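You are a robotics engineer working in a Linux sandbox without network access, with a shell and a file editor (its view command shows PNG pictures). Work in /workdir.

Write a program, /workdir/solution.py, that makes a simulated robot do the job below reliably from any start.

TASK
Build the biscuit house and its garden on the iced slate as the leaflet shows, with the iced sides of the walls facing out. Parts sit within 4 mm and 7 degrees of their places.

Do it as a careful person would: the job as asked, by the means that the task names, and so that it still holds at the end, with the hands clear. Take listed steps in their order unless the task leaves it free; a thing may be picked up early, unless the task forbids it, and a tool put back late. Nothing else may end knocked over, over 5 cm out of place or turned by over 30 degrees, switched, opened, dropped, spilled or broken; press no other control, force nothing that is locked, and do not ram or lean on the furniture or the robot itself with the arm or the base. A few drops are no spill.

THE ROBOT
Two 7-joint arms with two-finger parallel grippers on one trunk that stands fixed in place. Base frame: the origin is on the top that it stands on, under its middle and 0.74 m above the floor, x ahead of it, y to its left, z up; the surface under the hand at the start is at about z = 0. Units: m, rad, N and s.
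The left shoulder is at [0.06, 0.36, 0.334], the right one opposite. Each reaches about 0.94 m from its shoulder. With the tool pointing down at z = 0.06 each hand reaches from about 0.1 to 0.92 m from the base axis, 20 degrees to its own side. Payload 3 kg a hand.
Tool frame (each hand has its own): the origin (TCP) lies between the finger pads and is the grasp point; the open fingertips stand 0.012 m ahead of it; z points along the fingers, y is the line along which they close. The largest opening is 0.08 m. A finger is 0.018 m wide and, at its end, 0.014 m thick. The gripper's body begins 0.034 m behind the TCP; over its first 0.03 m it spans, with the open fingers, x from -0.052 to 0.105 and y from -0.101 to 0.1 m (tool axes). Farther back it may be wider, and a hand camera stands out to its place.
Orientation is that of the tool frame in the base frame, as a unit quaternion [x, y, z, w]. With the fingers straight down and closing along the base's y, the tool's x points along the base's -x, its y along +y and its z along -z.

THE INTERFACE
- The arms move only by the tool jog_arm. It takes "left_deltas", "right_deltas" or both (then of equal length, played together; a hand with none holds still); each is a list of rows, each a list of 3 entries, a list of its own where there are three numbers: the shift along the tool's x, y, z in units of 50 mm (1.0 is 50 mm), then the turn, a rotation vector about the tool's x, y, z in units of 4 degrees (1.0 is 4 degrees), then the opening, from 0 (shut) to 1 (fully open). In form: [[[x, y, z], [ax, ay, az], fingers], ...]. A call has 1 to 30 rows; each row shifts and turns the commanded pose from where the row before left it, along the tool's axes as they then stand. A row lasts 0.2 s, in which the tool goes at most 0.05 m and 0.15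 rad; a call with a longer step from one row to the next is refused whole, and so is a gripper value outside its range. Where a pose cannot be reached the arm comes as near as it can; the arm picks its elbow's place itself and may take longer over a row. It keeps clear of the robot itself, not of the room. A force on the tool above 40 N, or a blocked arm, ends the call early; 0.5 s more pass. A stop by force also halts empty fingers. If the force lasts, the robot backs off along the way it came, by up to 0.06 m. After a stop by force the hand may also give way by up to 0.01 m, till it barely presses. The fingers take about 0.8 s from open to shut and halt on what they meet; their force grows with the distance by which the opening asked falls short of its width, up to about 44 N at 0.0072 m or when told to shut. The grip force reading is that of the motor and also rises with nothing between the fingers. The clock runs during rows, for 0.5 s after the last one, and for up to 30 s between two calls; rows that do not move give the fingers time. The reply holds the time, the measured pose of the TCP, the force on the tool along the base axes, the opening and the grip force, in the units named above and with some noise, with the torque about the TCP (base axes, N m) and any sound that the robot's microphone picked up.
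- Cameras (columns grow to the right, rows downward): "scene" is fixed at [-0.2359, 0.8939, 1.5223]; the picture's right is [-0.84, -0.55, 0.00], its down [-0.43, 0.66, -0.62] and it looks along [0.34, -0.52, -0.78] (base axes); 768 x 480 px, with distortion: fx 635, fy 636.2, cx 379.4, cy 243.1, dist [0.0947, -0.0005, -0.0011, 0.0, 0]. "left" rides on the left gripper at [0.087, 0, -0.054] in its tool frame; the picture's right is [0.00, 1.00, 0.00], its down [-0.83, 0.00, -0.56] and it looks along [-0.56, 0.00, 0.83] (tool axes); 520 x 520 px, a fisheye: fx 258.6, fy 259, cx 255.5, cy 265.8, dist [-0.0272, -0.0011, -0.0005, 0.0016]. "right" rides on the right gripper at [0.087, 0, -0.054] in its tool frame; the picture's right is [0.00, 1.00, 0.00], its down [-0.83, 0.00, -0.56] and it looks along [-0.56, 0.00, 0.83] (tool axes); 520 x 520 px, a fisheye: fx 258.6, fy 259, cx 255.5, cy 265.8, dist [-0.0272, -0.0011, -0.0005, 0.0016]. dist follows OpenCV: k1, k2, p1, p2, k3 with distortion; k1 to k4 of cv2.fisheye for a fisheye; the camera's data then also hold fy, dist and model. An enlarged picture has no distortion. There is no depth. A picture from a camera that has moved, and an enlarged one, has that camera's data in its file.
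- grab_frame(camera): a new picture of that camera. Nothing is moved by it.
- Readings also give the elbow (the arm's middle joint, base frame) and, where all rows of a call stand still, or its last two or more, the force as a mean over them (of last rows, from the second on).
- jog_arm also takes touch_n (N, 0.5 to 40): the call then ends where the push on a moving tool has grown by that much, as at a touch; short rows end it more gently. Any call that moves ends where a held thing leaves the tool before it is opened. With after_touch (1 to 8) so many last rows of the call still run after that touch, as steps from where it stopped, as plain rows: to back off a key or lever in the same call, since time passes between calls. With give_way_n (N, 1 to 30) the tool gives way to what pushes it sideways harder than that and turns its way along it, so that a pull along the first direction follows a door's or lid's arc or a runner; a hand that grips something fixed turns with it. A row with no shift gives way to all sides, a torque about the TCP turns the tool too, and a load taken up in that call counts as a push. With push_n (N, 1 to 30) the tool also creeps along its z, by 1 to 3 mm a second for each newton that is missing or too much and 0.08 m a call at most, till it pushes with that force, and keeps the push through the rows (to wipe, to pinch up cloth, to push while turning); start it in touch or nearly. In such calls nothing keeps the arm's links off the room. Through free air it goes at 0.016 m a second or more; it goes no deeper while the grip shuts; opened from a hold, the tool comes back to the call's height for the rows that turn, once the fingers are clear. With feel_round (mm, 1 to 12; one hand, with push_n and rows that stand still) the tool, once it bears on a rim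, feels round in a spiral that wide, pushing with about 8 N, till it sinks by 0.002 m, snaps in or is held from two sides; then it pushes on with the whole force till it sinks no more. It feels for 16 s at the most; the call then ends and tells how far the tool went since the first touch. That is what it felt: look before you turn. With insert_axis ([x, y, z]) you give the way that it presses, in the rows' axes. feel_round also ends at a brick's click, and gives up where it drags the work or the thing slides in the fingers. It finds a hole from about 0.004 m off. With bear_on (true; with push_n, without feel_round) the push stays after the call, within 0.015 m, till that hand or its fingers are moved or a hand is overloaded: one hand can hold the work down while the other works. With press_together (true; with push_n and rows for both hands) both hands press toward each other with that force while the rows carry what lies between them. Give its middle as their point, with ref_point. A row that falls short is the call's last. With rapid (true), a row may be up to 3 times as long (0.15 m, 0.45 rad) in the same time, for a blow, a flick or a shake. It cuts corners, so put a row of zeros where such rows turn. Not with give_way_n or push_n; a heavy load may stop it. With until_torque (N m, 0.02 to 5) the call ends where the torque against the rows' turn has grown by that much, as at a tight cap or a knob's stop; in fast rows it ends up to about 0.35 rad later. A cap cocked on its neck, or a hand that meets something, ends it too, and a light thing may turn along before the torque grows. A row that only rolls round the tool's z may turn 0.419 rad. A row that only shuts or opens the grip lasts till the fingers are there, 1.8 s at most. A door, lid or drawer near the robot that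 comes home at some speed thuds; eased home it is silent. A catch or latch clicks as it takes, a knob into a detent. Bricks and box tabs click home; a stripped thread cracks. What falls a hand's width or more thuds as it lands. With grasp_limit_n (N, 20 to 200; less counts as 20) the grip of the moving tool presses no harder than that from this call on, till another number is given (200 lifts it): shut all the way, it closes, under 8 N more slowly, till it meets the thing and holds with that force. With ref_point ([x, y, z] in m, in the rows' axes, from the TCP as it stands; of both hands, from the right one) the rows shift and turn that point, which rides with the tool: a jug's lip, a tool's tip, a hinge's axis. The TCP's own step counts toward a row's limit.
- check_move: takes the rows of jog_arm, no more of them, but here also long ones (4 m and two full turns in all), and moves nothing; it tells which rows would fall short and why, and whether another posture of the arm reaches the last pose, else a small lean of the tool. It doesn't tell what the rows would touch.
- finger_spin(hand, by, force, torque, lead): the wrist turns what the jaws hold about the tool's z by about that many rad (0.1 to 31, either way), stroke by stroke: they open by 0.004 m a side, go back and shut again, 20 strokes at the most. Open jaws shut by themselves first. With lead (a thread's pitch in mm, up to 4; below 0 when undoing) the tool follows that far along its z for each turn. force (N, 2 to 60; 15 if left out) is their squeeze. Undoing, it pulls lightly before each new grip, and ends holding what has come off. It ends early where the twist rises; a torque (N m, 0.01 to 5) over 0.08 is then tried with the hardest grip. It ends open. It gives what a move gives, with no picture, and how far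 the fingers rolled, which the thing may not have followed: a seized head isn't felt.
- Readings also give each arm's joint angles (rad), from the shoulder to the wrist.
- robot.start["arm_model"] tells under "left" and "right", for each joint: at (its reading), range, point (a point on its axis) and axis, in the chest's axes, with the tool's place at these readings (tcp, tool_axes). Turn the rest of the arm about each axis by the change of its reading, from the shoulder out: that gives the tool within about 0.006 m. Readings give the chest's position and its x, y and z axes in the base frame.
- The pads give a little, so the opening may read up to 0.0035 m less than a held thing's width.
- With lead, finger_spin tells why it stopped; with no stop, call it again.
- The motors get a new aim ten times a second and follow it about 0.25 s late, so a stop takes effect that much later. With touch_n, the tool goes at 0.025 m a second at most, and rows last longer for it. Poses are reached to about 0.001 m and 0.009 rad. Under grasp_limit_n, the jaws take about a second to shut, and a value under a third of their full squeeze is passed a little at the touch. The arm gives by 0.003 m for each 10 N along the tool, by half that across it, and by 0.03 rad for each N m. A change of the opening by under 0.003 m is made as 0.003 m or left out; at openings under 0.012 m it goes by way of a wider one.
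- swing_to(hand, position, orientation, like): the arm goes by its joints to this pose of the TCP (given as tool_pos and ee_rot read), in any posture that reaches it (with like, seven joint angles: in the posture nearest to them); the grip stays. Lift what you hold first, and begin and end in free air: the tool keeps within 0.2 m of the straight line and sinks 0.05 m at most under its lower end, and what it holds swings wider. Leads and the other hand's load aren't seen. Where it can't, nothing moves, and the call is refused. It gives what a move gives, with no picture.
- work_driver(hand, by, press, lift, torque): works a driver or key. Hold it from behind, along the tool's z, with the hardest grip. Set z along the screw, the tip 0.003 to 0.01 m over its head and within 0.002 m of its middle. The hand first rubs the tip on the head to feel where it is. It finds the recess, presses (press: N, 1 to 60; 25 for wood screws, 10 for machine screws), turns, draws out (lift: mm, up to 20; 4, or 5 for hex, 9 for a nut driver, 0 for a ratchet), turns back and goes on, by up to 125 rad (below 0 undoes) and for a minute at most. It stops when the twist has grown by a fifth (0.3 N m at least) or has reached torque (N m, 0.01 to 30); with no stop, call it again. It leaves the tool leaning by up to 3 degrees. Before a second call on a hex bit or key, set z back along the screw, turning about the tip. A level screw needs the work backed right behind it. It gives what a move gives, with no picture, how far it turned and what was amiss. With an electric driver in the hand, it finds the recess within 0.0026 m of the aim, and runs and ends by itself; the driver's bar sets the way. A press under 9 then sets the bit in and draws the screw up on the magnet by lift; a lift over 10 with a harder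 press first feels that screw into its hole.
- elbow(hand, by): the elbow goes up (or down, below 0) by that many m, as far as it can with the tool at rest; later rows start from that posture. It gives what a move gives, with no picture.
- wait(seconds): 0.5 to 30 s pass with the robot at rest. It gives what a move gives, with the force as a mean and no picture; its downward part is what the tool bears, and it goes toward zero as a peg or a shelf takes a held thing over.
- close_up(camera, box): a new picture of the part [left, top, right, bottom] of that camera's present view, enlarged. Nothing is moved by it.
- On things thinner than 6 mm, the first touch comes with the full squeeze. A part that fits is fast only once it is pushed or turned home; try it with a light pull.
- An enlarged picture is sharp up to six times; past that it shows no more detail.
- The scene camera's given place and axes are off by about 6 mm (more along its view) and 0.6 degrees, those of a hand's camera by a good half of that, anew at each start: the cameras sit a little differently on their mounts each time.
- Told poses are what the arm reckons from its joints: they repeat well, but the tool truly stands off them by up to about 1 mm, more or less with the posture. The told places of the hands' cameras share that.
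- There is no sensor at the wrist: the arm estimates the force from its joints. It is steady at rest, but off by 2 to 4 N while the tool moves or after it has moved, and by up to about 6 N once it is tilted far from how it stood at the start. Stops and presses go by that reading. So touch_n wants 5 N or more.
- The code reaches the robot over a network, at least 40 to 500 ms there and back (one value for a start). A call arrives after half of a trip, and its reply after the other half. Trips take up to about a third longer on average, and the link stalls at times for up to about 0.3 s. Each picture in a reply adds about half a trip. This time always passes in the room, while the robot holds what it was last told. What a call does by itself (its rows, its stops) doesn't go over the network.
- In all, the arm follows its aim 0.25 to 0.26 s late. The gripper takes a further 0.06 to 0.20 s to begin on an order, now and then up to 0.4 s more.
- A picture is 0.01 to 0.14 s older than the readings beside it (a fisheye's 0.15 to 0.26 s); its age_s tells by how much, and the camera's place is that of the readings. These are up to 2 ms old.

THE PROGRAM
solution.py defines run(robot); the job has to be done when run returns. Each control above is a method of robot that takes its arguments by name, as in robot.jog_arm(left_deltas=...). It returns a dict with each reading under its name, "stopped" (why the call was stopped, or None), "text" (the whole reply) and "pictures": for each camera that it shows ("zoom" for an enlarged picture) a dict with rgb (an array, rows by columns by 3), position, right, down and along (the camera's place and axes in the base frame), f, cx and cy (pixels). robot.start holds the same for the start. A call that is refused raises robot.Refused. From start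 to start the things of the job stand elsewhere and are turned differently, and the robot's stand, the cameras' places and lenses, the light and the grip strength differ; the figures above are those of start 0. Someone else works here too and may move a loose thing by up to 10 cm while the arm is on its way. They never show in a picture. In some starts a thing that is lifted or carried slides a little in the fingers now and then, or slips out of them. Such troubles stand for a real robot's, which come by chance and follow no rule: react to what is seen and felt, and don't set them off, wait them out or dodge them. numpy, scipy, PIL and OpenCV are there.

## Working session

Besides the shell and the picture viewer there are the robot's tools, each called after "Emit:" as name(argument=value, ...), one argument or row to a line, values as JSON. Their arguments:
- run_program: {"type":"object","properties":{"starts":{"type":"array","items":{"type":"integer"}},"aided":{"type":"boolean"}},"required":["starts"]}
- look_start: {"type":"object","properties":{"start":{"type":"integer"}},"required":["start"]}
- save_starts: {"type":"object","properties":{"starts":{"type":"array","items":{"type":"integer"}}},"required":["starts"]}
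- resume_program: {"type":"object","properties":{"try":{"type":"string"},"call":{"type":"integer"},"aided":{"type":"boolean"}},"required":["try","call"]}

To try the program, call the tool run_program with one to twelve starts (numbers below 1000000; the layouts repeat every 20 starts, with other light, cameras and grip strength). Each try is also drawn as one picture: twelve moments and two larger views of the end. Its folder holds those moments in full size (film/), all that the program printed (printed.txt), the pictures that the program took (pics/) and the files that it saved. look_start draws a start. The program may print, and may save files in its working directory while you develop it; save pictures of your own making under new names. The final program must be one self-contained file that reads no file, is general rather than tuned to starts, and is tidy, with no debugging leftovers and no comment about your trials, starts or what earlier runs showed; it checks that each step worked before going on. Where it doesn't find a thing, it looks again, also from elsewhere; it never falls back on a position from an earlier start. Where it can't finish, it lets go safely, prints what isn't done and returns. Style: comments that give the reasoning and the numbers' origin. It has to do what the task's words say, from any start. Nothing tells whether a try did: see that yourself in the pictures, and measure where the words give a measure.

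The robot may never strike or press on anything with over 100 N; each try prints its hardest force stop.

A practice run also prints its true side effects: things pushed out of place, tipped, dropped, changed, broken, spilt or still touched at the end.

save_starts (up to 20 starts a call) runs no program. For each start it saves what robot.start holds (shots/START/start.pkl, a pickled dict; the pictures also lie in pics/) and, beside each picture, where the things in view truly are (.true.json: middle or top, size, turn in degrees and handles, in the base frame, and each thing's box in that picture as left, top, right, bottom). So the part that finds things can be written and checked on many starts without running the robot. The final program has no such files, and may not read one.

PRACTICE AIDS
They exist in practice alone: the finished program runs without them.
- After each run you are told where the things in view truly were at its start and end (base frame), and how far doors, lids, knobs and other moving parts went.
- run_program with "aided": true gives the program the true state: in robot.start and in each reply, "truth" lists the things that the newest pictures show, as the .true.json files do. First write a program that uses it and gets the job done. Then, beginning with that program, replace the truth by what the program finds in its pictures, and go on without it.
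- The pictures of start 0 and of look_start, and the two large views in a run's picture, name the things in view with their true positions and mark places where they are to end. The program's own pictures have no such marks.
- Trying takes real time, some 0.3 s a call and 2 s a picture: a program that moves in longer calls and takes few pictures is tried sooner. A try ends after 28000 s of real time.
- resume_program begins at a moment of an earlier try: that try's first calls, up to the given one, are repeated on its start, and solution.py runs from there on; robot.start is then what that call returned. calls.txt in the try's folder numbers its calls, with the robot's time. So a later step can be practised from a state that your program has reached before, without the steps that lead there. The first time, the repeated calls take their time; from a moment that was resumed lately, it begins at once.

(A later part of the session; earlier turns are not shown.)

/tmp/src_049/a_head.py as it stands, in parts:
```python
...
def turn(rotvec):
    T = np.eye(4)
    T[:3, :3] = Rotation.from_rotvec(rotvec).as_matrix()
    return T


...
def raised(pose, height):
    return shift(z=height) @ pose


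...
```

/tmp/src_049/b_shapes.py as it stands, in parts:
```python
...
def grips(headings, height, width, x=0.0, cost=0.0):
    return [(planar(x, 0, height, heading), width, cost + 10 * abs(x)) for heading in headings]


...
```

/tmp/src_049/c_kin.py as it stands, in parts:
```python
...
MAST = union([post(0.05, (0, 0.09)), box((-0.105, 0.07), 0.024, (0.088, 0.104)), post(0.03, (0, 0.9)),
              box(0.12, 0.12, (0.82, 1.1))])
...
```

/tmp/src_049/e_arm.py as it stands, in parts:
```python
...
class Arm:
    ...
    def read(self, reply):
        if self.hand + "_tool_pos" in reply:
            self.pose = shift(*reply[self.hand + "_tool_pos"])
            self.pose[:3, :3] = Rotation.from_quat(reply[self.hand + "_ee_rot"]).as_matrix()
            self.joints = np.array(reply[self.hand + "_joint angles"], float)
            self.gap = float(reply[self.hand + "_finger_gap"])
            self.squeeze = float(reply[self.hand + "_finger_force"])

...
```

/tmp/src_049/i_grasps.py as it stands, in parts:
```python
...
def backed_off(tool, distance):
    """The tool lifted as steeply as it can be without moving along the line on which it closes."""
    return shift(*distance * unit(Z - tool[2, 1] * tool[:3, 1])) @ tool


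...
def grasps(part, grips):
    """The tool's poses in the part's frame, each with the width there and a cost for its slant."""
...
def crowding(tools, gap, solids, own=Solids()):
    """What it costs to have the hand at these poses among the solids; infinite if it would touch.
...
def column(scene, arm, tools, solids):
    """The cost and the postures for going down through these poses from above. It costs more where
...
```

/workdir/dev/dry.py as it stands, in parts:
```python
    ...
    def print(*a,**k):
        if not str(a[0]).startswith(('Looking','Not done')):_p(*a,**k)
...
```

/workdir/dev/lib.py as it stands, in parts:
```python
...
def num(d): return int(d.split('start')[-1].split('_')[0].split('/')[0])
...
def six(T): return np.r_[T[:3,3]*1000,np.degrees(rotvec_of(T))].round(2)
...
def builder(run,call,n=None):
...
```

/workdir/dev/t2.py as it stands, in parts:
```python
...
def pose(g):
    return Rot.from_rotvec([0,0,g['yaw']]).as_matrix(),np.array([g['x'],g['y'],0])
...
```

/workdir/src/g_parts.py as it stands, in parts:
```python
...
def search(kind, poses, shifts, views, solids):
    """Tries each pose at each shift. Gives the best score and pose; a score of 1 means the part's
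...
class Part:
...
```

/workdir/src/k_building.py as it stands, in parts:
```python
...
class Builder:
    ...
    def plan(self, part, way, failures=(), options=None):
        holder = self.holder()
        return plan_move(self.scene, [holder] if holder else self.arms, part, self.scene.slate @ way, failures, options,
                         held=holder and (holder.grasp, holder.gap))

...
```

View /workdir/pics/m.png

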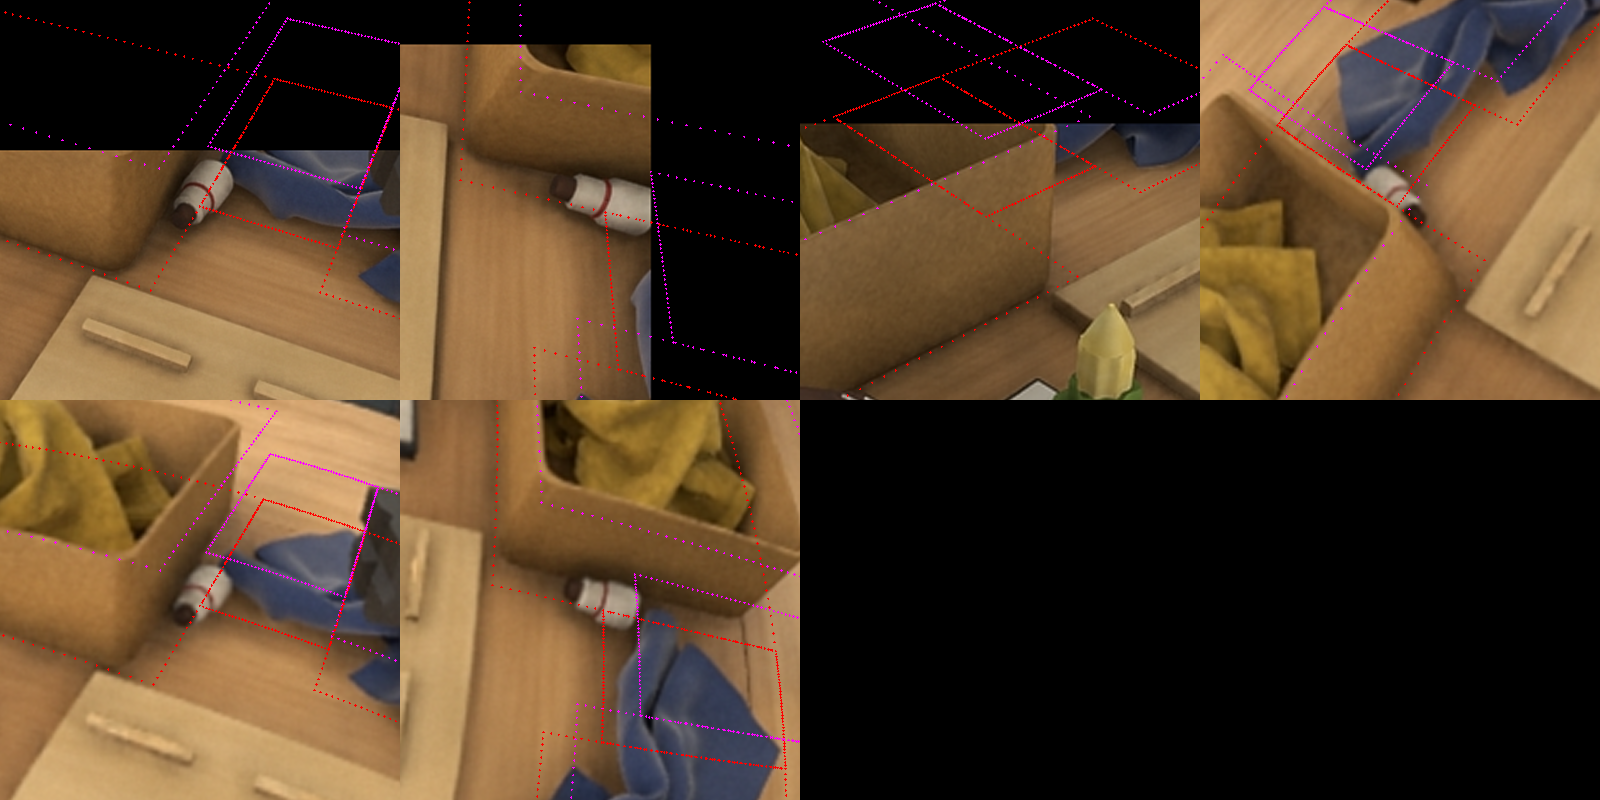

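```bash
cd /workdir && cat src/h_paths.py src/e_arm.py
```

```text
# ---------------------------------------------------------------- ways through the room

TRAVEL_HEIGHT = 0.24    # the finished house is 0.12 high, and a gable hangs 0.08 under the TCP
LOW_TRAVEL_HEIGHT = 0.16    # where the arm can't go straight up that far
OPTICAL_AXIS = radians(56)      # below the horizon, with the fingers straight down
# Postures of either arm that hold its hand about 0.43 high, ever farther out at its side of the bench.
PARKING = np.array([(-0.5, -0.8, 0, 2.6, 0, 1.3, 0), (-1.1, -0.3, 0, 2.1, 0, 1.3, 0), (-1.7, 0.2, 0, 1.5, 0, 1.4, 0)])
ARM_ROOM = 0.03         # between the two arms; the robot itself stops them at about 0.015


def viewpoint(arm, target, heading, pitch, distance):
    """The tool's pose that shows the target from this direction, leaning as little as it can."""
    lean = np.clip(0.0, pitch - OPTICAL_AXIS - radians(22), pitch - OPTICAL_AXIS + radians(8))
    T = tool_down(heading, lean)
    sight = math.cos(pitch) * level(heading) - math.sin(pitch) * Z
    T[:3, 3] = target - distance * sight - T[:3, :3] @ arm.eye.mount[:3, 3]
    return T


def at_travel_height(pose):
    return raised(pose, max(0.0, TRAVEL_HEIGHT - pose[2, 3]))


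def shortfall(value, wanted):
    """0 where the value is as wanted, rising to 1 where it is nil."""
    return np.clip(1 - value / wanted, 0, None) ** 2


def posture_chain(arm, poses, solids, other):
    """The best postures for straight moves through these poses, as (cost, postures), or None.
    `other` are the other arm's bodies.

    During such moves the arm keeps near its present posture, so the first one decides them all.
    """
    kinematics = arm.kinematics
    starts = kinematics.postures(poses[0])
    chain = kinematics.follow(starts[kinematics.slack(starts) > 0.07][::2], poses)
    if not len(chain):
        return None
    flat = chain.reshape(-1, 7)
    tools, spheres = kinematics.forward(flat)
    own = kinematics.self_clearance(tools, spheres) - 0.03      # the robot itself stops at about 0.025
    links = (solids.distance(spheres[:, MOVING_LINKS]) - RADII[MOVING_LINKS]).min(1) - 0.01
    room = clearance(arm, flat, other.near(poses[-1][:3, 3], 0.45), with_load=False) - ARM_ROOM
    cost = (flat ** 2 @ [0.04, 0, 0.12, 0, 0.15, 0, 0] + shortfall(kinematics.slack(flat), 0.35)
            + 2 * shortfall(np.array([own, links, room]), 0.04).sum(0))
    cost[(own < 0) | (links < 0) | (room < 0)] = np.inf
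    cost = cost.reshape(chain.shape[:2]).max(1) + 0.02 * norm(chain[:, 0] - arm.joints, axis=1)
    return (cost.min(), chain[cost.argmin()]) if np.isfinite(cost.min()) else None


def clearance(arm, joints, solids, with_load=True):
    """How far hand, load and links stay from the solids, for each posture."""
    tools, spheres = arm.kinematics.forward(joints)
    skin = np.r_[COARSE_BODY_SKIN, finger_skin(round(arm.gap, 2), 0.05)]
    if arm.load and with_load:
        skin = np.r_[skin, apply(inv(arm.grasp), arm.load.kind.skin[::3])]
    points = skin @ np.swapaxes(tools[:, :3, :3], 1, 2) + tools[:, None, :3, 3]
    return np.minimum(solids.distance(points).min(1),
                      (solids.distance(spheres[:, MOVING_LINKS]) - RADII[MOVING_LINKS]).min(1))


def route(arm, goal, solids):
    """Postures that lead to the goal on straight lines between the joint angles, or None.
    Random trees grow from both ends, mostly by way of the folded arm, until they meet; then the way
    is shortened. The hand stays low and keeps pointing down: high over its shoulder, the robot
    would choose quite another posture than the one asked for. A load stays over the bench."""
    kinematics, chance, ends = arm.kinematics, np.random.default_rng(0), np.array([arm.joints, goal])

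    def margins(line):
        tools, spheres = kinematics.forward(line)
        return np.c_[clearance(arm, line, solids), kinematics.self_clearance(tools, spheres),
                     tools[:, 2, 3], -tools[:, 2, 3], -tools[:, 2, 2], -np.abs(tools[:, 1, 3])]

    least = np.minimum([0.03, 0.03, TRAVEL_HEIGHT - 0.05, -0.56, 0.5, -0.5 if arm.load else -np.inf],
                       margins(ends).min(0) - [0.004, 0.004, 0.05, 0.03, 0.3, 0.03])

    def advance(a, b):
        """The farthest that the arm gets from a towards b, less a margin where it is blocked."""
        line = np.linspace(a, b, int(norm(b - a) / 0.1) + 3)
        blocked = (margins(line) < least).any(1)
        return line[max(0, blocked.argmax() - 2)] if blocked.any() else b

    def grow(tree, aim):
        branch = min(tree, key=lambda way: norm(way[-1] - aim))
        tree.append(branch + [advance(branch[-1], aim)])
        return tree[-1]

    trees = [[arm.joints]], [[goal]]
    for i in range(150):
        aim = ends[0] + chance.uniform(size=7) * (ends[1] - ends[0])
        aim[1:6] += chance.uniform() * (PARKING[0] - aim)[1:6]
        aim += min(0.2 + i / 100, 0.8) * chance.normal(size=7) * [1, 0.5, 0.7, 0.5, 0.5, 0.5, 1]
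        first = grow(trees[i % 2], np.clip(aim, kinematics.low + 0.2, kinematics.high - 0.2)) if i else trees[0][0]
        second = grow(trees[1 - i % 2], first[-1])
        if second[-1] is first[-1]:
            way, short = (first + second[-2::-1])[::(-1) ** i], []
            while len(way) > 1:
                way = way[next((k for k in range(len(way) - 1, 1, -1) if advance(way[0], way[k]) is way[k]), 1):]
                short.append(way[0])
            return short
    return None


def is_direct(arm, start, end):
    """Whether swing_to has no reason to leave this line in joint space: the tool must keep within
    0.2 m of the straight way and sink less than 0.05 m."""
    path = arm.kinematics.forward(np.linspace(start, end, 11))[0][:, :3, 3]
    bow = norm(path - np.linspace(path[0], path[-1], 11), axis=1).max()
    return bow < 0.12 and path[:, 2].min() > min(path[0, 2], path[-1, 2]) - 0.03


def swing_along(arm, end, retries=2):
    """Follows a line in joint space, in halves where it is not direct or the robot refuses it.
    Gives up where the arm lands in another posture, from which the line may not be free."""
    start = arm.joints
    if is_direct(arm, start, end):
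        if arm.swing(end):
            return np.abs(arm.joints - end).max() < 0.25
        retries -= 1
    return retries >= 0 and swing_along(arm, (start + end) / 2, retries) and swing_along(arm, end, retries)


class Pilot:
    """Brings the arms from one place to another, clear of the scene and of each other."""

    def __init__(self, scene):
        self.scene = scene

    def go(self, arm, goal):
        self.rise(arm)
        other = arm.other.bodies()
        for _ in range(3 if clearance(arm, goal, other)[0] > 0.7 * ARM_ROOM else 0):
            # The shoulder's housing may have to turn close by the other hand.
            before, fixed = arm.joints, self.scene.solids() + MAST
            postures = route(arm, goal, fixed + other) or route(arm, goal, fixed + other.grown(-0.012))
            if postures and all(swing_along(arm, end) for end in postures):
                return True
            if np.allclose(arm.joints, before, atol=0.02):
                break
        note("no route", arm.hand)
        return False

    def rise(self, arm):
        """Takes a low hand straight up; to the full height only if its posture allows that."""
        top, height = at_travel_height(arm.pose), arm.pose[2, 3]
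        if height < TRAVEL_HEIGHT - 0.04 and len(arm.kinematics.follow(arm.joints[None], [arm.pose, top])):
            arm.move(top)
        elif height < LOW_TRAVEL_HEIGHT - 0.01:
            arm.move(raised(arm.pose, LOW_TRAVEL_HEIGHT - height))

    def make_room(self, arm, postures, wanted):
        """Parks the other arm as far out as it takes to leave this much room round these postures."""
        other = arm.other
        rooms = [clearance(arm, postures, other.bodies(q)).min(initial=wanted) for q in [other.joints, *PARKING]]
        for room, parking in sorted(zip(rooms[1:], PARKING), key=lambda option: -option[0]):
            if room < rooms[0] + 0.005 or self.go(other, parking):
                return

    def visit(self, arm, postures):
        """Goes to the first posture, with room made for all of them. Where the way there is blocked,
        more room is made, and at last the arm starts anew from its own side."""
        self.rise(arm)
        self.make_room(arm, np.r_[postures, np.linspace(arm.joints, postures[0], 8)[2:]], 0.07)
        if self.go(arm, postures[0]):
            return True
        self.go(arm, PARKING[0])
        self.make_room(arm, np.r_[postures, np.linspace(arm.joints, postures[0], 8)[2:]], 0.15)
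        return self.go(arm, postures[0])

    def go_to_one_of(self, arm, choices, keep_clear=None):
        """Goes to the best of these (cost, pose) pairs. The other arm makes room, unless the
        room that it needs is given."""
        solids, options = self.scene.solids() + MAST, []
        for cost, pose in sorted(choices, key=lambda choice: choice[0]):
            if len(options) > 1 and options[0][0] < cost + 0.1:
                break
            other = keep_clear or arm.other.bodies(PARKING[-1])
            chain = posture_chain(arm, [pose], solids, other)
            if chain and clearance(arm, chain[1], solids + other)[0] > 0.04:
                options = sorted(options + [(cost + chain[0], chain[1])], key=lambda option: option[0])
        return any(self.go(arm, postures[0]) if keep_clear else self.visit(arm, postures)
                   for _, postures in options[:4])

# ---------------------------------------------------------------- the robot's controls

ROW_SHIFT, ROW_TURN = 0.05, radians(4)      # the units of jog_arm's rows
FAST, SLOW, CREEP = 0.03, 0.004, 0.001      # m per row of 0.2 s
GUARD = 7.0         # N; the force reading wanders by up to 4 N while the arm moves
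GRIP_FORCE = 20     # N; the lowest limit there is, as everything here is food
NO_LIMIT = 200      # only without a limit do the jaws go straight to the opening asked
FIRM = 4.0          # N; under this, the motor's reading does not tell whether something is held


class Arm:
    """One arm's state and its moves. Moves are made relative to the measured pose, which takes
    out the offset of about 1 mm between the commanded pose and the reached one."""

    def __init__(self, hand, robot, arms):
        self.hand, self.robot, self.arms = hand, robot, arms
        self.kinematics = Kinematics(hand, robot.start)
        self.side = np.sign(self.kinematics.shoulder[1])
        self.read(robot.start)
        self.eye = Eye(robot.start["pictures"][hand], self.pose)
        self.opening = min(self.gap, MAX_GAP)
        self.load = None        # the part in the fingers
        self.grasp = None       # the tool's pose in that part's frame
        self.hold = None        # the fingers' gap and force when they took it

    @property
    def other(self):
        return self.arms[OTHER[self.hand]]

    def read(self, reply):
        if self.hand + "_tool_pos" in reply:
            self.pose = shift(*reply[self.hand + "_tool_pos"])
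            self.pose[:3, :3] = Rotation.from_quat(reply[self.hand + "_ee_rot"]).as_matrix()
            self.joints = np.array(reply[self.hand + "_joint angles"], float)
            self.gap = float(reply[self.hand + "_finger_gap"])
            self.squeeze = float(reply[self.hand + "_finger_force"])

    def call(self, control, **arguments):
        reply = getattr(self.robot, control)(**arguments)
        for arm in self.arms.values():
            arm.read(reply)
        for arm in self.arms.values():
            if arm.load and (arm.is_slack() or "left the tool" in (reply.get("stopped") or "")):
                arm.lose()
        return reply

    def is_slack(self):
        """Whether the fingers have lost their hold. A star that turns in them gets thinner, but not by half."""
        gap, squeeze = self.hold
        return self.gap < gap / 2 or squeeze > FIRM and self.squeeze < FIRM / 5

    def lose(self):
        name, self.load = self.load.kind.name, None
        raise Trouble("the %s slipped out of the fingers" % name)

    def bodies(self, joints=None):
        """Hand and links as solids; a link's sphere becomes a cube a little smaller than it."""
        tools, spheres = self.kinematics.forward(self.joints if joints is None else joints)
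        links = Solids([shift(*c) for c in spheres[0]], np.outer(0.9 * RADII, np.ones(3)), 0 * RADII)
        return (HAND_BODY + fingers(self.gap)).at(tools[0]) + links

    def rows(self, poses, pace):
        """Rows along straight pieces through these poses; a turn counts with a lever of 0.1 m.
        The robot rounds each row to 0.1 mm, so what is rounded off is made up for in the next."""
        rows, last = [], self.pose
        for start, end in zip([self.pose] + poses, poses):
            length, angle = apart(start, end)
            count = math.ceil(max(length / pace, angle / min(10 * pace, 0.14), 1e-6))
            for i in range(1, count + 1):
                step = inv(last) @ blend(start, end, i / count)
                offset, rotvec = step[:3, 3].round(4), rotvec_of(step).round(3)
                last = last @ shift(*offset) @ turn(rotvec)
                rows.append([(offset / ROW_SHIFT).tolist(), (rotvec / ROW_TURN).tolist(), self.opening / MAX_GAP])
        return rows

    def move(self, *poses, pace=FAST, guard=None):
        """Goes through the poses; tells whether it got to the last one without being stopped."""
        rows = self.rows(list(poses), pace)
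        options = {"touch_n": guard} if guard else {}
        for first in range(0, len(rows), 30):
            reply = self.call("jog_arm", **{self.hand + "_deltas": rows[first:first + 30]}, **options)
            if reply["stopped"]:
                note("stopped", self.hand, reply["stopped"], np.round(self.pose[:3, 3] - poses[-1][:3, 3], 4))
                if "on something" in reply["stopped"]:
                    raise Trouble("the %s arm leant on something" % self.hand)
                return False
        length, angle = apart(self.pose, poses[-1])
        return length < 0.006 and angle < radians(3)

    def settle(self, pose, within=0.0004):
        """Removes what is left of the error. The joints stick and slip by about 0.3 mm, so a whole
        correction would overshoot."""
        for _ in range(3):
            if is_within(apart(self.pose, pose), (within, radians(0.35))):
                break
            self.move(blend(self.pose, pose, 0.7), pace=SLOW)

    def feel_in(self):
        """Presses a jammed part down in a spiral of 2 mm, until it finds its slot and is home."""
        still = [[0, 0, 0], [0, 0, 0], self.opening / MAX_GAP]
        reply = self.call("jog_arm", **{self.hand + "_deltas": [still] * 2}, push_n=6, feel_round=2,
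                          insert_axis=(-self.pose[2, :3]).tolist())
        note("  felt", reply["text"].splitlines()[-2:])

    def swing(self, joints):
        """Goes to a posture by the joints; gives False if the robot finds no way there."""
        pose, before = self.kinematics.forward(joints)[0][0], self.joints
        try:
            reply = self.call("swing_to", hand=self.hand, position=pose[:3, 3].tolist(), like=joints.tolist(),
                              orientation=Rotation.from_matrix(pose[:3, :3]).as_quat().tolist())
        except self.robot.Refused as refusal:
            note("refused", refusal, self.hand, self.joints, joints, self.other.joints)
            return False
        if "left the tool" in (reply["stopped"] or ""):     # a part that was given up has fallen at last
            return self.swing(joints)
        if reply["stopped"]:
            back = np.clip(before - self.joints, -0.08, 0.08)
            self.move(self.kinematics.forward(self.joints + back)[0][0])
            raise Trouble("the %s arm was stopped on its way" % self.hand)
        return True

    def rest(self):
        """Arm and fingers still creep by up to 1 mm for half a second after a move."""
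        self.call("wait", seconds=0.5)

    def set_fingers(self, opening):
        self.opening = float(np.clip(opening, 0, MAX_GAP))
        still = [[0, 0, 0], [0, 0, 0], self.opening / MAX_GAP]
        self.call("jog_arm", **{self.hand + "_deltas": [still] * 4}, grasp_limit_n=NO_LIMIT if opening else GRIP_FORCE)

    def set_exactly(self, opening):
        """Sets a small opening to about 0.2 mm, in free air. The jaws move by whole millimetres, but
        a stroke of over 40 mm ends anywhere within half a millimetre, so that is repeated until it
        suits. The gap reads in steps of up to 0.4 mm, so it is read at several openings."""
        for i in range(40):
            self.set_fingers(MAX_GAP - 0.001 * (i % 5))
            misses = []
            for wider in (0.004, 0.011, 0.007, 0):
                self.set_fingers(opening + wider)
                misses.append(self.gap - self.opening)
                if abs(np.mean(misses)) > 0.00006 + 0.00001 * i + 0.00025 / len(misses):
                    break
            else:
                note("  exact", i, np.round(1000 * np.array(misses), 2))
                return

    def pinch(self, openings):
        """Closes the fingers to each of these openings in turn; they make no steps under 3 mm."""
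        for opening in openings:
            if self.opening < opening + 0.003:
                self.set_fingers(self.opening + 0.003)
            self.set_fingers(opening)
            note("  pinch", opening, self.gap, self.squeeze)

    def open_wide(self):
        """Takes the fingers out of the middle of the camera's picture."""
        if self.opening < MAX_GAP:
            self.set_fingers(MAX_GAP)

    def snap(self, points=None):
        """A picture, enlarged to these points unless they fill most of the fisheye anyway."""
        box = None if points is None else self.eye.box_round(points, self.pose)
        if box is None or box[2] - box[0] > 360:
            picture = self.call("grab_frame", camera=self.hand)["pictures"][self.hand]
        else:
            picture = self.call("close_up", camera=self.hand, box=box)["pictures"]["zoom"]
        own_hand = (PALM + fingers(self.gap)).at(self.pose)
        return View(picture, self.eye, own_hand + self.bodies().beyond(self.pose[:3, 3], 0.25) + MAST
                    + self.other.bodies())
```

```bash
cd /workdir && for d in runs/04[0389]_*; do grep -A1 " SLIP" $d/log.txt | grep -v "^--" | paste - - | sed -E 's/other \[[^]]*\]//; s/ +/ /g' | cut -c1-190 | sed "s/^/${d:5:3}:${d##*start} /"; done | sed -E 's/slipped out of the fingers//; s/TROUBLE the//'
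```

```text
040:65  149 SLIP at swing_to right [416.7 -318.5 409.5 -164.2 50.0 -28.8] clock 568.6	 149  door gable 
040:65  278 SLIP at swing_to right [467.1 -243.7 184.7 155.8 -45.6 9.9] clock 841.5	 278  door gable 
043:121  758 SLIP at swing_to left [419.0 240.1 200.4 -103.4 -63.5 -73.5] clock 1239.8	 758  snowman 
043:123  306 SLIP at jog_arm right [420.4 -164.8 198.1 63.8 -153.9 8.1] clock 466.6	 306  roof 
043:124  102 SLIP at swing_to left [274.4 44.4 240.5 -33.3 -167.0 -3.6] clock 165.4	 102  door gable 
043:124  497 SLIP at jog_arm right [421.3 -255.2 58.5 119.5 -119.1 15.5] clock 818.1	 497  roof 
043:136  256 SLIP at jog_arm right [418.6 -260.5 160.5 119.2 -119.6 15.7] clock 428.0	 256  roof 
043:136  549 SLIP at jog_arm left [251.8 -137.1 216.2 134.2 109.5 -11.6] clock 906.5	 549  large star 
043:137  148 SLIP at jog_arm left [411.0 174.6 79.2 126.9 127.3 0.4] clock 262.3	 148  wall 
043:137  207 SLIP at jog_arm right [410.3 169.9 239.9 -126.3 128.1 -0.4] clock 371.4	 207  wall 
048:140  150 SLIP at jog_arm left [459.2 173.8 240.1 128.0 126.6 0.4] clock 292.6	 150  wall 
048:140  300 SLIP at jog_arm right [420.3 -361.3 61.5 -110.3 -110.5 -29.2] clock 588.8	 300  roof 
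048:143  287 SLIP at jog_arm right [420.4 -164.0 59.8 63.3 -153.5 7.9] clock 441.9	 287  roof 
048:143  367 SLIP at jog_arm right [418.8 -165.8 58.3 67.8 -166.6 -0.0] clock 572.5	 367  roof 
048:149  156 SLIP at jog_arm left [318.7 36.6 187.4 105.2 144.8 0.0] clock 250.5	 156  wall 
048:149  314 SLIP at jog_arm right [413.6 -241.4 240.5 111.5 -109.8 29.6] clock 518.1	 314  roof 
048:149  387 SLIP at jog_arm right [413.6 -239.6 61.3 109.9 -110.9 29.4] clock 649.1	 387  roof 
049:152  718 SLIP at jog_arm right [318.1 317.6 134.4 1.2 -150.2 0.6] clock 1434.4	 718  fence 
049:157  103 SLIP at jog_arm right [345.7 296.6 211.4 -127.3 -127.1 -0.4] clock 167.8	 103  door gable 
049:157  219 SLIP at swing_to left [398.2 112.3 242.0 -117.9 -135.7 0.5] clock 369.1	 219  wall 
049:160 1005 SLIP at swing_to right [396.5 -336.6 242.0 11.7 -159.5 2.3] clock 1679.8	1005  snowman 
049:167  97 SLIP at jog_arm left [395.0 401.4 112.3 -121.8 -122.4 -10.6] clock 145.0	 97  door gable 
```

```bash
cd /workdir && for d in runs/0[234]*; do [ -f $d/log.txt ] || continue; grep -B3 "TROUBLE the \(snowman\|meringue tip\|chocolate stick\|wafer roll\|[a-z]* star\|fence\) slipped" $d/log.txt | grep "SLIP\|TROUBLE" | sed -E 's/other \[[^]]*\]//; s/ +/ /g; s/slipped out of the fingers//' | cut -c1-100 | tr '\n' ' ' | sed "s/^/${d:5:3}:${d##*start} /;s/$/ => $(grep -c 'Not done\|cap\|doubt' $d/printed.txt)\n/"; done; ls runs | grep -c "^0[234]"; grep -l "PLAN snowman" runs/0[234]*/log.txt | wc -l
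```

```text
023:61  328 TROUBLE the wafer roll   => 1
023:68  393 SLIP at swing_to right [441.2 -158.4 241.8 -32.7 176.8 -0.5] clock 766.8  393 TROUBLE the chocolate stick   => 1
023:74  597 SLIP at swing_to left [393.5 -12.9 245.2 171.4 -44.7 16.2] clock 1043.8  597 TROUBLE the medium star   => 0
030:87  713 TROUBLE the wafer roll   788 TROUBLE the wafer roll   => 1
031:107  508 SLIP at jog_arm left [279.9 -160.2 110.8 -121.7 -122.5 -10.7] clock 849.0  508 TROUBLE the large star   => 0
031:115  452 TROUBLE the wafer roll   => 1
034:64  588 TROUBLE the wafer roll   => 0
043:121  758 SLIP at swing_to left [419.0 240.1 200.4 -103.4 -63.5 -73.5] clock 1239.8  758 TROUBLE the snowman   => 1
043:126  424 TROUBLE the wafer roll   => 10
043:133  903 TROUBLE the meringue tip   => 0
043:136  549 SLIP at jog_arm left [251.8 -137.1 216.2 134.2 109.5 -11.6] clock 906.5  549 TROUBLE the large star   => 1
048:145 1059 TROUBLE the meringue tip   => 0
049:152  718 SLIP at jog_arm right [318.1 317.6 134.4 1.2 -150.2 0.6] clock 1434.4  718 TROUBLE the fence   => 1
049:155  410 TROUBLE the wafer roll   => 0
049:160  391 TROUBLE the wafer roll  1005 SLIP at swing_to right [396.5 -336.6 242.0 11.7 -159.5 2.3] clock 1679.8 1005 TROUBLE the snowman   => 1
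049:167  464 TROUBLE the wafer roll   => 0
131
56
```

```bash
cd /workdir && sed -n 170,359p src/b_shapes.py
```

```text
        self.rack, self.rest = rack or Solids(), rest
        self.skin = solids.skin(0.012)
        self.middle = (self.mesh.points.max(0) + self.mesh.points.min(0)) / 2
        self.radius = norm(self.mesh.points - self.middle, axis=1).max()
        # It is looked for near its top, where neighbours hide least of it.
        self.slice = 0.008 if self.is_loose else 0.8 * self.mesh.points[:, 2].max()

    def rack_under(self, pose):
        return self.rack.at(pose) if is_upright(pose) else Solids()


def is_upright(pose):
    return pose[2, 2] > math.cos(radians(4))


def around(n):
    return np.arange(n) * 2 * pi / n


def grips(headings, height, width, x=0.0, cost=0.0):
    return [(planar(x, 0, height, heading), width, cost + 10 * abs(x)) for heading in headings]


def rails(half_length):
    return box(half_length, 0.009, (0, 0.008))


# All sizes below were read off close-ups from several sides, to about 0.3 mm.
ROOF_PITCH = radians(35)
GABLE_OUTLINE = [(0.050, 0), (0.050, 0.036), (0.065, 0.0445), (0.0695, 0.051), (0.0655, 0.0545),
                 (0.0605, 0.048), (0.003, 0.088)]
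GABLE_SOLIDS = union([box(0.050, 0.003, (0, 0.055)), box(0.0695, 0.003, (0.040, 0.0545))] + [
    box((0, side * 0.069), 0.003, (-0.030, 0)).at(shift(z=0.089) @ turn(side * ROOF_PITCH * Y))
    for side in (1, -1)])
FENCE_OUTLINE = [(0.025, 0)] + [(0.025 - 0.00625 * i, 0.032 if i % 2 else 0.027) for i in range(5)]
STAR_SECTION = (1.0, 0.925, 0.832, 0.795, 0.832, 0.925) * 6     # every 10 degrees, a point on +x
TIP_SECTION = (0.855, 0.875, 0.95, 1.0, 0.95, 0.875) * 8        # a valley on +x
STAR_THICKNESS = 0.011
ALONG_X = turn(pi / 2 * Y)
WIDE_LEANS, SMALL_LEANS = (*range(-30, 60, 10), 58), range(-30, 40, 10)
# The pads press with 2 to 4 N for each mm. At about 3 N the jaws may snap shut with their full force,
# so a grip stays well under that (the first two tries only centre the part) or goes straight past it.
LIGHT_PINCH, FIRM_PINCH = (-0.0015, -0.0005, 0.0005), (0.0027,)


def gable(name):
    # It is taken near its top; by a shoulder only from the other hand, whose palm covers the top.
    return Kind(name, "biscuit", [slab(GABLE_OUTLINE, 0.006)], GABLE_SOLIDS,
                [g for x in (0, -0.02, 0.02, -0.057, 0.057)
                 for g in grips(around(2), 0.078 - 0.6 * abs(x), 0.006, x, 1250 * x * x)],
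                [0.0], range(-40, 50, 10), rails(0.03))


def star(name, radius):
    # It is best taken across two valleys, where flat pads centre it; else it may turn in the grip.
    askew = [a for i, a in enumerate(around(24)) if i % 4]
    return Kind(name, "green", [lathe([(radius, 0), (radius, STAR_THICKNESS)], STAR_SECTION)],
                post(0.92 * radius, (0, STAR_THICKNESS)),
                grips(around(6), 0.0105, 1.73 * radius) + grips(askew, 0.0105, 1.97 * radius, cost=2.0),
                around(6), WIDE_LEANS)


def roll_grips(x, cost=0.0):
    # Where the palm lacks room, the hand is tilted round the roll.
    return [(shift(x, 0, 0.007) @ turn(tilt * X) @ planar(0, 0, 0.005, heading), 0.014, cost + 2 * abs(tilt))
            for tilt in np.radians([0, -10, 10]) for heading in around(2)]


DOOR_GABLE, WINDOW_GABLE = gable("door gable"), gable("round window gable")
WALL = Kind("wall", "biscuit", [slab([(0.046, 0), (0.046, 0.052)], 0.006)], box(0.046, 0.003, (0, 0.052)),
            [g for x in (0, -0.015, 0.015, -0.03, 0.03) for g in grips(around(2), 0.046, 0.006, x, 600 * x * x)],
            [0.0], SMALL_LEANS, rails(0.03))
PANELS = DOOR_GABLE, WINDOW_GABLE, WALL
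KNOB = 0.017        # the height of the middle of a roof's red knob
ROOF = Kind("roof", "chocolate",
            [[[(0.035, -0.065, z), (0.035, 0.065, z), (-0.035, 0.065, z), (-0.035, -0.065, z)]
              for z in (0, 0.006)]],
            box(0.035, 0.065, (0, 0.006)) + post(0.009, (0.006, 0.026)),
            grips(around(8), KNOB, 0.0172), around(2), (-30, -15, 0, 15, 30),
            box(0.035, 0.065, (-0.008, 0)), rest=0.008, pinches=FIRM_PINCH)
# Points and tangents of the four scalloped lines of icing on a roof, which show better than its edges.
ROOF_PIPING = np.swapaxes([[(side * (x + 0.004 * math.sin(a % pi)), 0.02 * a / pi, 0.0065),
                            unit(np.array([side * 0.004 * math.cos(a % pi), 0.02 / pi, 0]))]
                           for side in (1, -1) for x in (0.016, 0.028) for a in np.arange(-23.5, 24) * pi / 8], 0, 1)
ROLL_RESTS = 0.04       # it lies on two rests, so far from its middle
ROLL = Kind("wafer roll", "wafer",
            [[apply(shift(z=0.007) @ ALONG_X, r) for r in lathe([(0.007, -0.06), (0.007, 0.06)])]],
            post(0.007, (-0.06, 0.06)).at(shift(z=0.007) @ ALONG_X),
            [g for x in (0, -0.012, 0.012, -0.024, 0.024) for g in roll_grips(x, 3500 * x * x)], around(2), WIDE_LEANS,
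            union(box(0.004, 0.013, (-0.007, 0.005)).at(shift(x)) for x in (-ROLL_RESTS, ROLL_RESTS)),
            rest=0.007, pinches=LIGHT_PINCH)
STICK = Kind("chocolate stick", "chocolate", [lathe([(0.004, 0), (0.004, 0.071), (0.003, 0.072)])],
             post(0.004, (0, 0.072)), grips(around(12), 0.058, 0.008) + grips(around(12), 0.036, 0.008, cost=1.5),
             around(12), SMALL_LEANS, post(0.011, (0, 0.015)))
STARS = [star("large star", 0.0285), star("medium star", 0.02375), star("small star", 0.019),
         star("tiny star", 0.01425)]
# The tip has eight ribs and, like a star, sits best with a valley towards each pad. Beside a board's
# edge the fingers may have to take it higher up, where they hold less of it.
TIP = Kind("meringue tip", "meringue",
           [lathe([(0.011, 0), (0.011, 0.017)], TIP_SECTION) + lathe([(0.010, 0.0171), (0.001, 0.033)], (1.0,) * 48)],
           post(0.010, (0, 0.020)) + post(0.006, (0.020, 0.033)),
           [g for height, cost in ((0.0105, 0.0), (0.015, 0.7), (0.020, 2.5))
            for askew, width in ((0, 0.019), (-1, 0.020), (1, 0.020), (2, 0.0205))
            for g in grips(around(8) + askew * pi / 16, height, width, cost=cost + 3 * abs(askew))],
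           around(16), WIDE_LEANS, pinches=LIGHT_PINCH)
SNOWMAN = Kind("snowman", "sugar red chocolate",
               [lathe([(0.0135, 0), (0.0135, 0.018), (0.011, 0.023), (0.010, 0.026), (0.010, 0.0365),
                       (0.0078, 0.040), (0.007, 0.0401), (0.006, 0.048)])],
               post(0.0135, (0, 0.024)) + post(0.010, (0.024, 0.040)) + post(0.007, (0.040, 0.048)),
               grips(around(24), 0.035, 0.020) + grips(around(12), 0.014, 0.027, cost=1.5), around(12), WIDE_LEANS)
# A fence is taken by its ends, askew where room is short: across its faces the palm would meet the roof.
FENCE = Kind("fence", "wafer", [slab(FENCE_OUTLINE, 0.006)], box(0.025, 0.003, (0, 0.032)),
             [g for a in np.radians([0, -10, 10, -20, 20]) for height in (0.0235, 0.028)
              for g in grips(around(2) + pi / 2 + a, height, 0.050, cost=5 * abs(a) + 100 * (height - 0.0235))],
             around(2), range(-30, 35, 5), rails(0.018))

# The slate's frame: origin under its middle, x along its long side, the fences on its -y side.
SLATE_HALF, SLATE_TOP = (0.130, 0.100), 0.012
ICING_HALF, ICING_TOP = (0.1253, 0.0954), 0.015
SEAT = 0.016        # the floor of the grooves and sockets
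HOUSE, FLOOR_HALF, RAIL_TOP = (-0.042, 0.026), (0.0429, 0.0465), 0.025
SOCKET, SOCKET_TOP, SOCKET_BORE = (0.090, 0.030), 0.028, 0.0042
RING, RING_TOP, RING_BORE = (0.085, -0.062), 0.021, 0.0142
FENCE_SLOTS, FENCE_SLOT_HALF, FENCE_RAIL_TOP = [(-0.088, -0.080), (0.004, -0.080)], (0.0253, 0.0032), 0.023
SLATE_SOLIDS = union([box(*SLATE_HALF, (0, ICING_TOP)),
                      box(0.056, 0.059, (ICING_TOP, RAIL_TOP)).at(shift(*HOUSE)),
                      post(0.011, (ICING_TOP, SOCKET_TOP)).at(shift(*SOCKET)),
                      post(0.019, (ICING_TOP, RING_TOP)).at(shift(*RING))]
                     + [box(0.031, 0.009, (ICING_TOP, FENCE_RAIL_TOP)).at(shift(*s)) for s in FENCE_SLOTS])
BOARD_HALF, BOARD_TOP = (0.140, 0.130), 0.010


HOVER = 0.012       # a held part is measured so far above the mouth of its place
STICK_TOP = SEAT + 0.072


class Place:
    """Where a part belongs on the slate, and its way there: it is measured at the first pose,
    lined up 3 mm over the mouth, which lies `depth` above its seat, and let go `drop` above that."""

    def __init__(self, kind, pose, depth, drop=0.0):
        self.kind, self.pose = kind, pose
        self.part, self.is_done = None, False       # what sits there, and whether it sits well enough
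        self.way = [raised(pose, height) for height in (depth + HOVER, depth + 0.003, drop)]
        self.is_slot = abs(pose[2, 3] - SEAT) < 1e-6
        self.is_in_tree = math.dist(pose[:2, 3], SOCKET) < 1e-6
        self.failures = []      # the arms and grasps with which it could not be filled
        self.mendings = self.shoves = 0
        self.is_deferred = False        # behind the other places of its step


def wall_place(house, side):
    # A wall has only 0.5 mm of play between the gables, whose edges are 60 mm high there. So it
    # goes down between them askew, which leaves 3 mm, and is straightened over its groove.
    place = Place(WALL, house @ planar(side * 0.0466, 0, 0, side * pi / 2), RAIL_TOP - SEAT)
    askew = house @ planar(side * 0.028, 0, 0, side * pi / 2 + radians(23))
    place.way[:1] = [raised(askew, 0.095), raised(askew, 0.020)]
    return place


def roof_place(house, side):
    # A roof's lower edge rests in the corner of the gables' hooks, which are 8 mm high. It comes
    # down 3 mm uphill of them, and is let go 1 mm from them and 1 mm above the gables.
    slope = house @ shift(side * 0.0605, 0, 0.048) @ turn(side * ROOF_PITCH * Y)
    place = Place(ROOF, slope @ shift(-side * 0.035), 0)
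    place.way = [place.pose @ shift(-side * uphill, 0, above)
                 for uphill, above in ((0.003, 0.018), (0.003, 0.004), (0.001, 0.001))]
    return place


def tree_place(kind, tier):
    # An upright hand's palm, 48 mm above a held star's underside, must stay 4 mm over the stick's top.
    # So far every grasp gets; how much lower a leaning one does is worked out once it is known.
    seat = SOCKET_TOP + tier * STAR_THICKNESS
    return Place(kind, shift(*SOCKET, seat), STICK_TOP - seat, max(0.0007, STICK_TOP - 0.044 - seat))


def leaflet():
    """The places in the order of the leaflet's steps 2 to 10 (step 1 is the slate itself)."""
    house, groove = shift(*HOUSE, SEAT), RAIL_TOP - SEAT
    return [[Place(WINDOW_GABLE, house @ planar(0, 0.0501, 0, pi), groove),
             Place(DOOR_GABLE, house @ planar(0, -0.0501, 0), groove)],
            [wall_place(house, side) for side in (1, -1)],
            [roof_place(house, side) for side in (1, -1)],
            # The roll lies in the notch between the roofs; the fingertips must stay above them.
            [Place(ROLL, house @ planar(0, 0, 0.0888, pi / 2), 0.005, 0.003)],
            [Place(STICK, shift(*SOCKET, SEAT), SOCKET_TOP - SEAT)],
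            *([tree_place(kind, tier)] for tier, kind in enumerate(STARS + [TIP])),
            [Place(FENCE, shift(*slot, SEAT), FENCE_RAIL_TOP - SEAT) for slot in FENCE_SLOTS]
            + [Place(SNOWMAN, shift(*RING, SEAT), RING_TOP - SEAT)]]
```

```bash
cd /workdir && export OMP_NUM_THREADS=1 && cat > /tmp/v.py <<'E'
exec(open('/workdir/dev/lib.py').read())
R='049_start152'
b,P=builder(R,481);s=b.scene;pl=P[8];part=pl.part
print(six(inv(s.slate@pl.pose)@part.pose), six(s.slate))
solids=s.solids(without=part)+s.columns;fixed=s.solids()+MAST
goal=s.slate@pl.pose
for h in range(0,360,5):
    row=[]
    for g,w,c in grasps(Part(part.kind,goal),grips([radians(h)],.0105,1.73*.0285)):
        t=goal@g
        cr=crowding([backed_off(t,.025),t],w+.008,solids,part.solids)
        if np.isfinite(cr):
            row.append('%.1f/%s'%(cr,','.join('%.1f'%column(s,a,[backed_off(t,.06),t],fixed)[0] for a in b.arms)))
        else: row.append('-')
    if any(r!='-' for r in row):print(h,' '.join(row))
E
python /tmp/v.py; awk '$1>=452 && $1<=464' runs/049_start152/trace.txt | cut -c1-90,190-260
```

```text
[  1.09  -0.4   -1.16   0.17  -0.12 104.91] [265.85 -45.13   0.     0.     0.   178.17]
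45 - - - - - - - - 1.1/2.6,inf 1.4/3.8,inf
50 - - - - - - - - 0.7/2.0,inf 1.1/inf,inf
55 - - - - - - - - 0.7/inf,inf 0.9/inf,inf
60 - - - - - - - - 1.3/inf,inf 1.3/inf,inf
452 873.5 1039 jog_arm left [173.9 -72.7 107.4 -3.9 -170.1 -0.9] [ 0.014  0.497  1.157  2.
453 874.5 1040 jog_arm left [174.2 -72.6 106.4 -3.9 -169.6 -0.7] [ 0.012  0.506  1.155  2.
454 875.6 1041 jog_arm left [174.3 -72.7 107.0 -3.1 -169.5 -0.5] [ 0.009  0.503  1.159  2.
455 876.7 1043 jog_arm left [174.3 -72.7 107.0 -3.1 -169.5 -0.5] [ 0.009  0.503  1.159  2.
456 883.6 1051 jog_arm left [173.4 -72.6 78.6 -3.9 -170.1 -1.0] [ 0.134  0.545  1.014  2.4
457 888.6 1056 jog_arm left [175.0 -71.9 58.1 -3.9 -170.1 -1.0] [ 0.208  0.581  0.922  2.4
458 888.6 1057 close_up right [447.1 -172.8 313.6 -175.4 31.3 12.5] [ 1.436 -0.487 -0.949 
459 888.6 1059 grab_frame left [175.0 -71.9 58.1 -3.9 -170.1 -1.0] [ 0.208  0.581  0.922  
460 892.0 1062 jog_arm left [174.9 -71.8 58.1 -3.9 -170.1 -1.0] [ 0.208  0.581  0.922  2.4
461 894.3 1063 jog_arm left [174.5 -71.8 82.7 -3.9 -170.1 -1.0] [ 0.11   0.539  1.038  2.4
462 895.6 1064 jog_arm left [174.3 -71.9 117.4 -3.9 -170.1 -1.0] [-0.03   0.473  1.21   2.
463 895.6 1065 close_up right [447.1 -172.8 313.6 -175.4 31.3 12.5] [ 1.436 -0.487 -0.949 
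464 895.6 1067 grab_frame left [174.3 -71.9 117.4 -3.9 -170.1 -1.0] [-0.03   0.473  1.21  
```

```bash
cd /workdir && cat > /tmp/s.py <<'E'
import glob,re
for d in sorted(glob.glob('/workdir/runs/04[389]_*')):
    L=open(d+'/log.txt').read().splitlines();out=[]
    for i,l in enumerate(L):
        m=re.search(r'seated (\w+) star',l)
        if m:
            n=next((x for x in L[i+1:i+12] if 'remeasure '+m[1] in x),None)
            if n: out.append('%s%.0f'%(m[1][0],float(re.findall(r'-?\d+\.\d',n)[-1])))
        if 'MEND' in l: out.append('MEND:'+l.split('MEND')[1].split()[0]+('(none)' if 'None' in l else ''))
    print(d[-12:],' '.join(out))
E
python /tmp/s.py
```

```text
043_start120 l1 m-2 s-0 t-1
043_start121 l-1 m-1 s4 t2
043_start122 l-0 m-2 s-0 t0
043_start123 l2 m2 s1 t-0
043_start124 MEND:door MEND:door
043_start125 l1
043_start126 
043_start128 l-0 m0 s1 t-0
043_start130 l-3 m2 s2 t-3
043_start133 l-0 m1 s0 t-1
043_start136 l4
043_start137 
048_start140 l2 m-1 s1 t-4
048_start141 l-0 m-2 s-0 t2
048_start142 l-1 m0 s1 t1
048_start143 l0 m3 s1 t-4
048_start144 l-1 m-1 s1 t-3
048_start145 l-1 m1 s0 t-11 MEND:small s0 MEND:tiny t2
048_start146 l0 m-0 s0 t2 t2
048_start147 
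048_start148 l-0 m0 s0 t-3
048_start149 l-1 m0 s0 t-4
048_start150 l0 m0 s1 t-2
048_start151 MEND:round l-2 m-1 s1 t-1
049_start152 l-15 MEND:large(none) m-1 s2 t2
049_start153 l-0 m0 s-1 t-1
049_start154 l2 m0 s1 t-2
049_start155 l-1 m-0 s-2 t0
049_start156 l0 m1 s1 t2
049_start157 
049_start158 l-0 m-1 s0 t-1
049_start159 l0 m-1 s-0 t-0
049_start160 l2 m1 s0 t-1
049_start161 l-0 m-0 s1 t1
049_start162 l-1 m-1 s0 t1
049_start167 l-1 m0 s1 t-9 MEND:tiny t2
```

```bash
cd /workdir && export OMP_NUM_THREADS=1 && cat > dev/t94.py <<'E'
exec(open('/workdir/dev/lib.py').read())
runs=sorted(glob.glob('/workdir/runs/04[89]_*'))
for R in runs[int(sys.argv[1])::2]:
    R=R.split('/')[-1];out=[]
    if num(R) in(160,161,162):continue
    L=open('/workdir/runs/%s/log.txt'%R).read()
    for i,nm in ((8,'medium star'),(9,'small star'),(10,'tiny star'),(11,'meringue tip')):
        m=re.search(r'(\d+) == FILL '+nm,L)
        if not m:continue
        b,P=builder(R,int(m[1]));pl=P[i];part=pl.part;r=''
        for a in (-14,-8,8,14):
            part.pose=b.scene.slate@pl.pose@turn(radians(a)*Z)
            way=[raised(pl.pose,.002)]*2+[pl.pose]
            p=b.plan(part,way);r+=' %.0f'%p.cost if p else ' X'
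        out.append(r)
    print(R,' |'.join(out),flush=True)
E
(python dev/t94.py 0 > /tmp/a0 & python dev/t94.py 1 > /tmp/a1; wait; cat /tmp/a0 /tmp/a1 | sort)
```

```text
048_start140  2 2 2 3 | 3 3 3 3 | 1 1 2 2 | 1 1 1 1
048_start141  3 3 3 3 | 2 2 2 2 | 1 1 1 1 | 1 1 1 1
048_start142  3 3 3 3 | 2 2 2 2 | 1 1 1 1 | 1 1 1 1
048_start143  2 2 2 2 | 2 2 2 2 | 1 1 1 1 | 1 1 1 1
048_start144  X X X X | 3 3 3 3 | 1 1 1 1 | 1 1 1 1
048_start145  2 2 2 2 | 2 2 2 2 | 1 1 1 1 | 1 1 1 1
048_start146  2 2 2 2 | 2 2 2 2 | 2 2 2 2 | 1 1 1 1
048_start147 
048_start148  2 2 2 2 | 2 2 2 2 | 1 1 1 1 | 1 1 1 1
048_start149  X 6 8 X | 4 4 4 4 | 2 2 1 2 | 1 1 1 1
048_start150  5 5 4 4 | 2 2 2 2 | 1 1 1 1 | 1 1 1 1
048_start151  X 5 X X | 4 4 3 3 | 2 2 2 2 | 2 2 2 2
049_start152  X X 10 X | 5 5 4 4 | 2 2 2 2 | 2 2 2 2
049_start153  4 4 4 4 | 2 2 2 2 | 1 1 1 1 | 1 1 1 1
049_start154  X X X X | 2 2 2 2 | 1 1 1 1 | 1 1 1 1
049_start155  6 6 6 6 | 2 2 2 2 | 1 1 1 1 | 1 1 1 1
049_start156  3 3 3 3 | 2 2 2 2 | 1 1 1 1 | 1 1 1 1
049_start157 
049_start158  2 2 2 2 | 2 2 2 2 | 1 1 1 1 | 1 1 1 1
049_start159  X X X X | 3 3 3 3 | 2 2 2 2 | 1 1 1 1
049_start167  X X X X | 3 3 3 3 | 1 1 1 1 | 1 1 1 1
```

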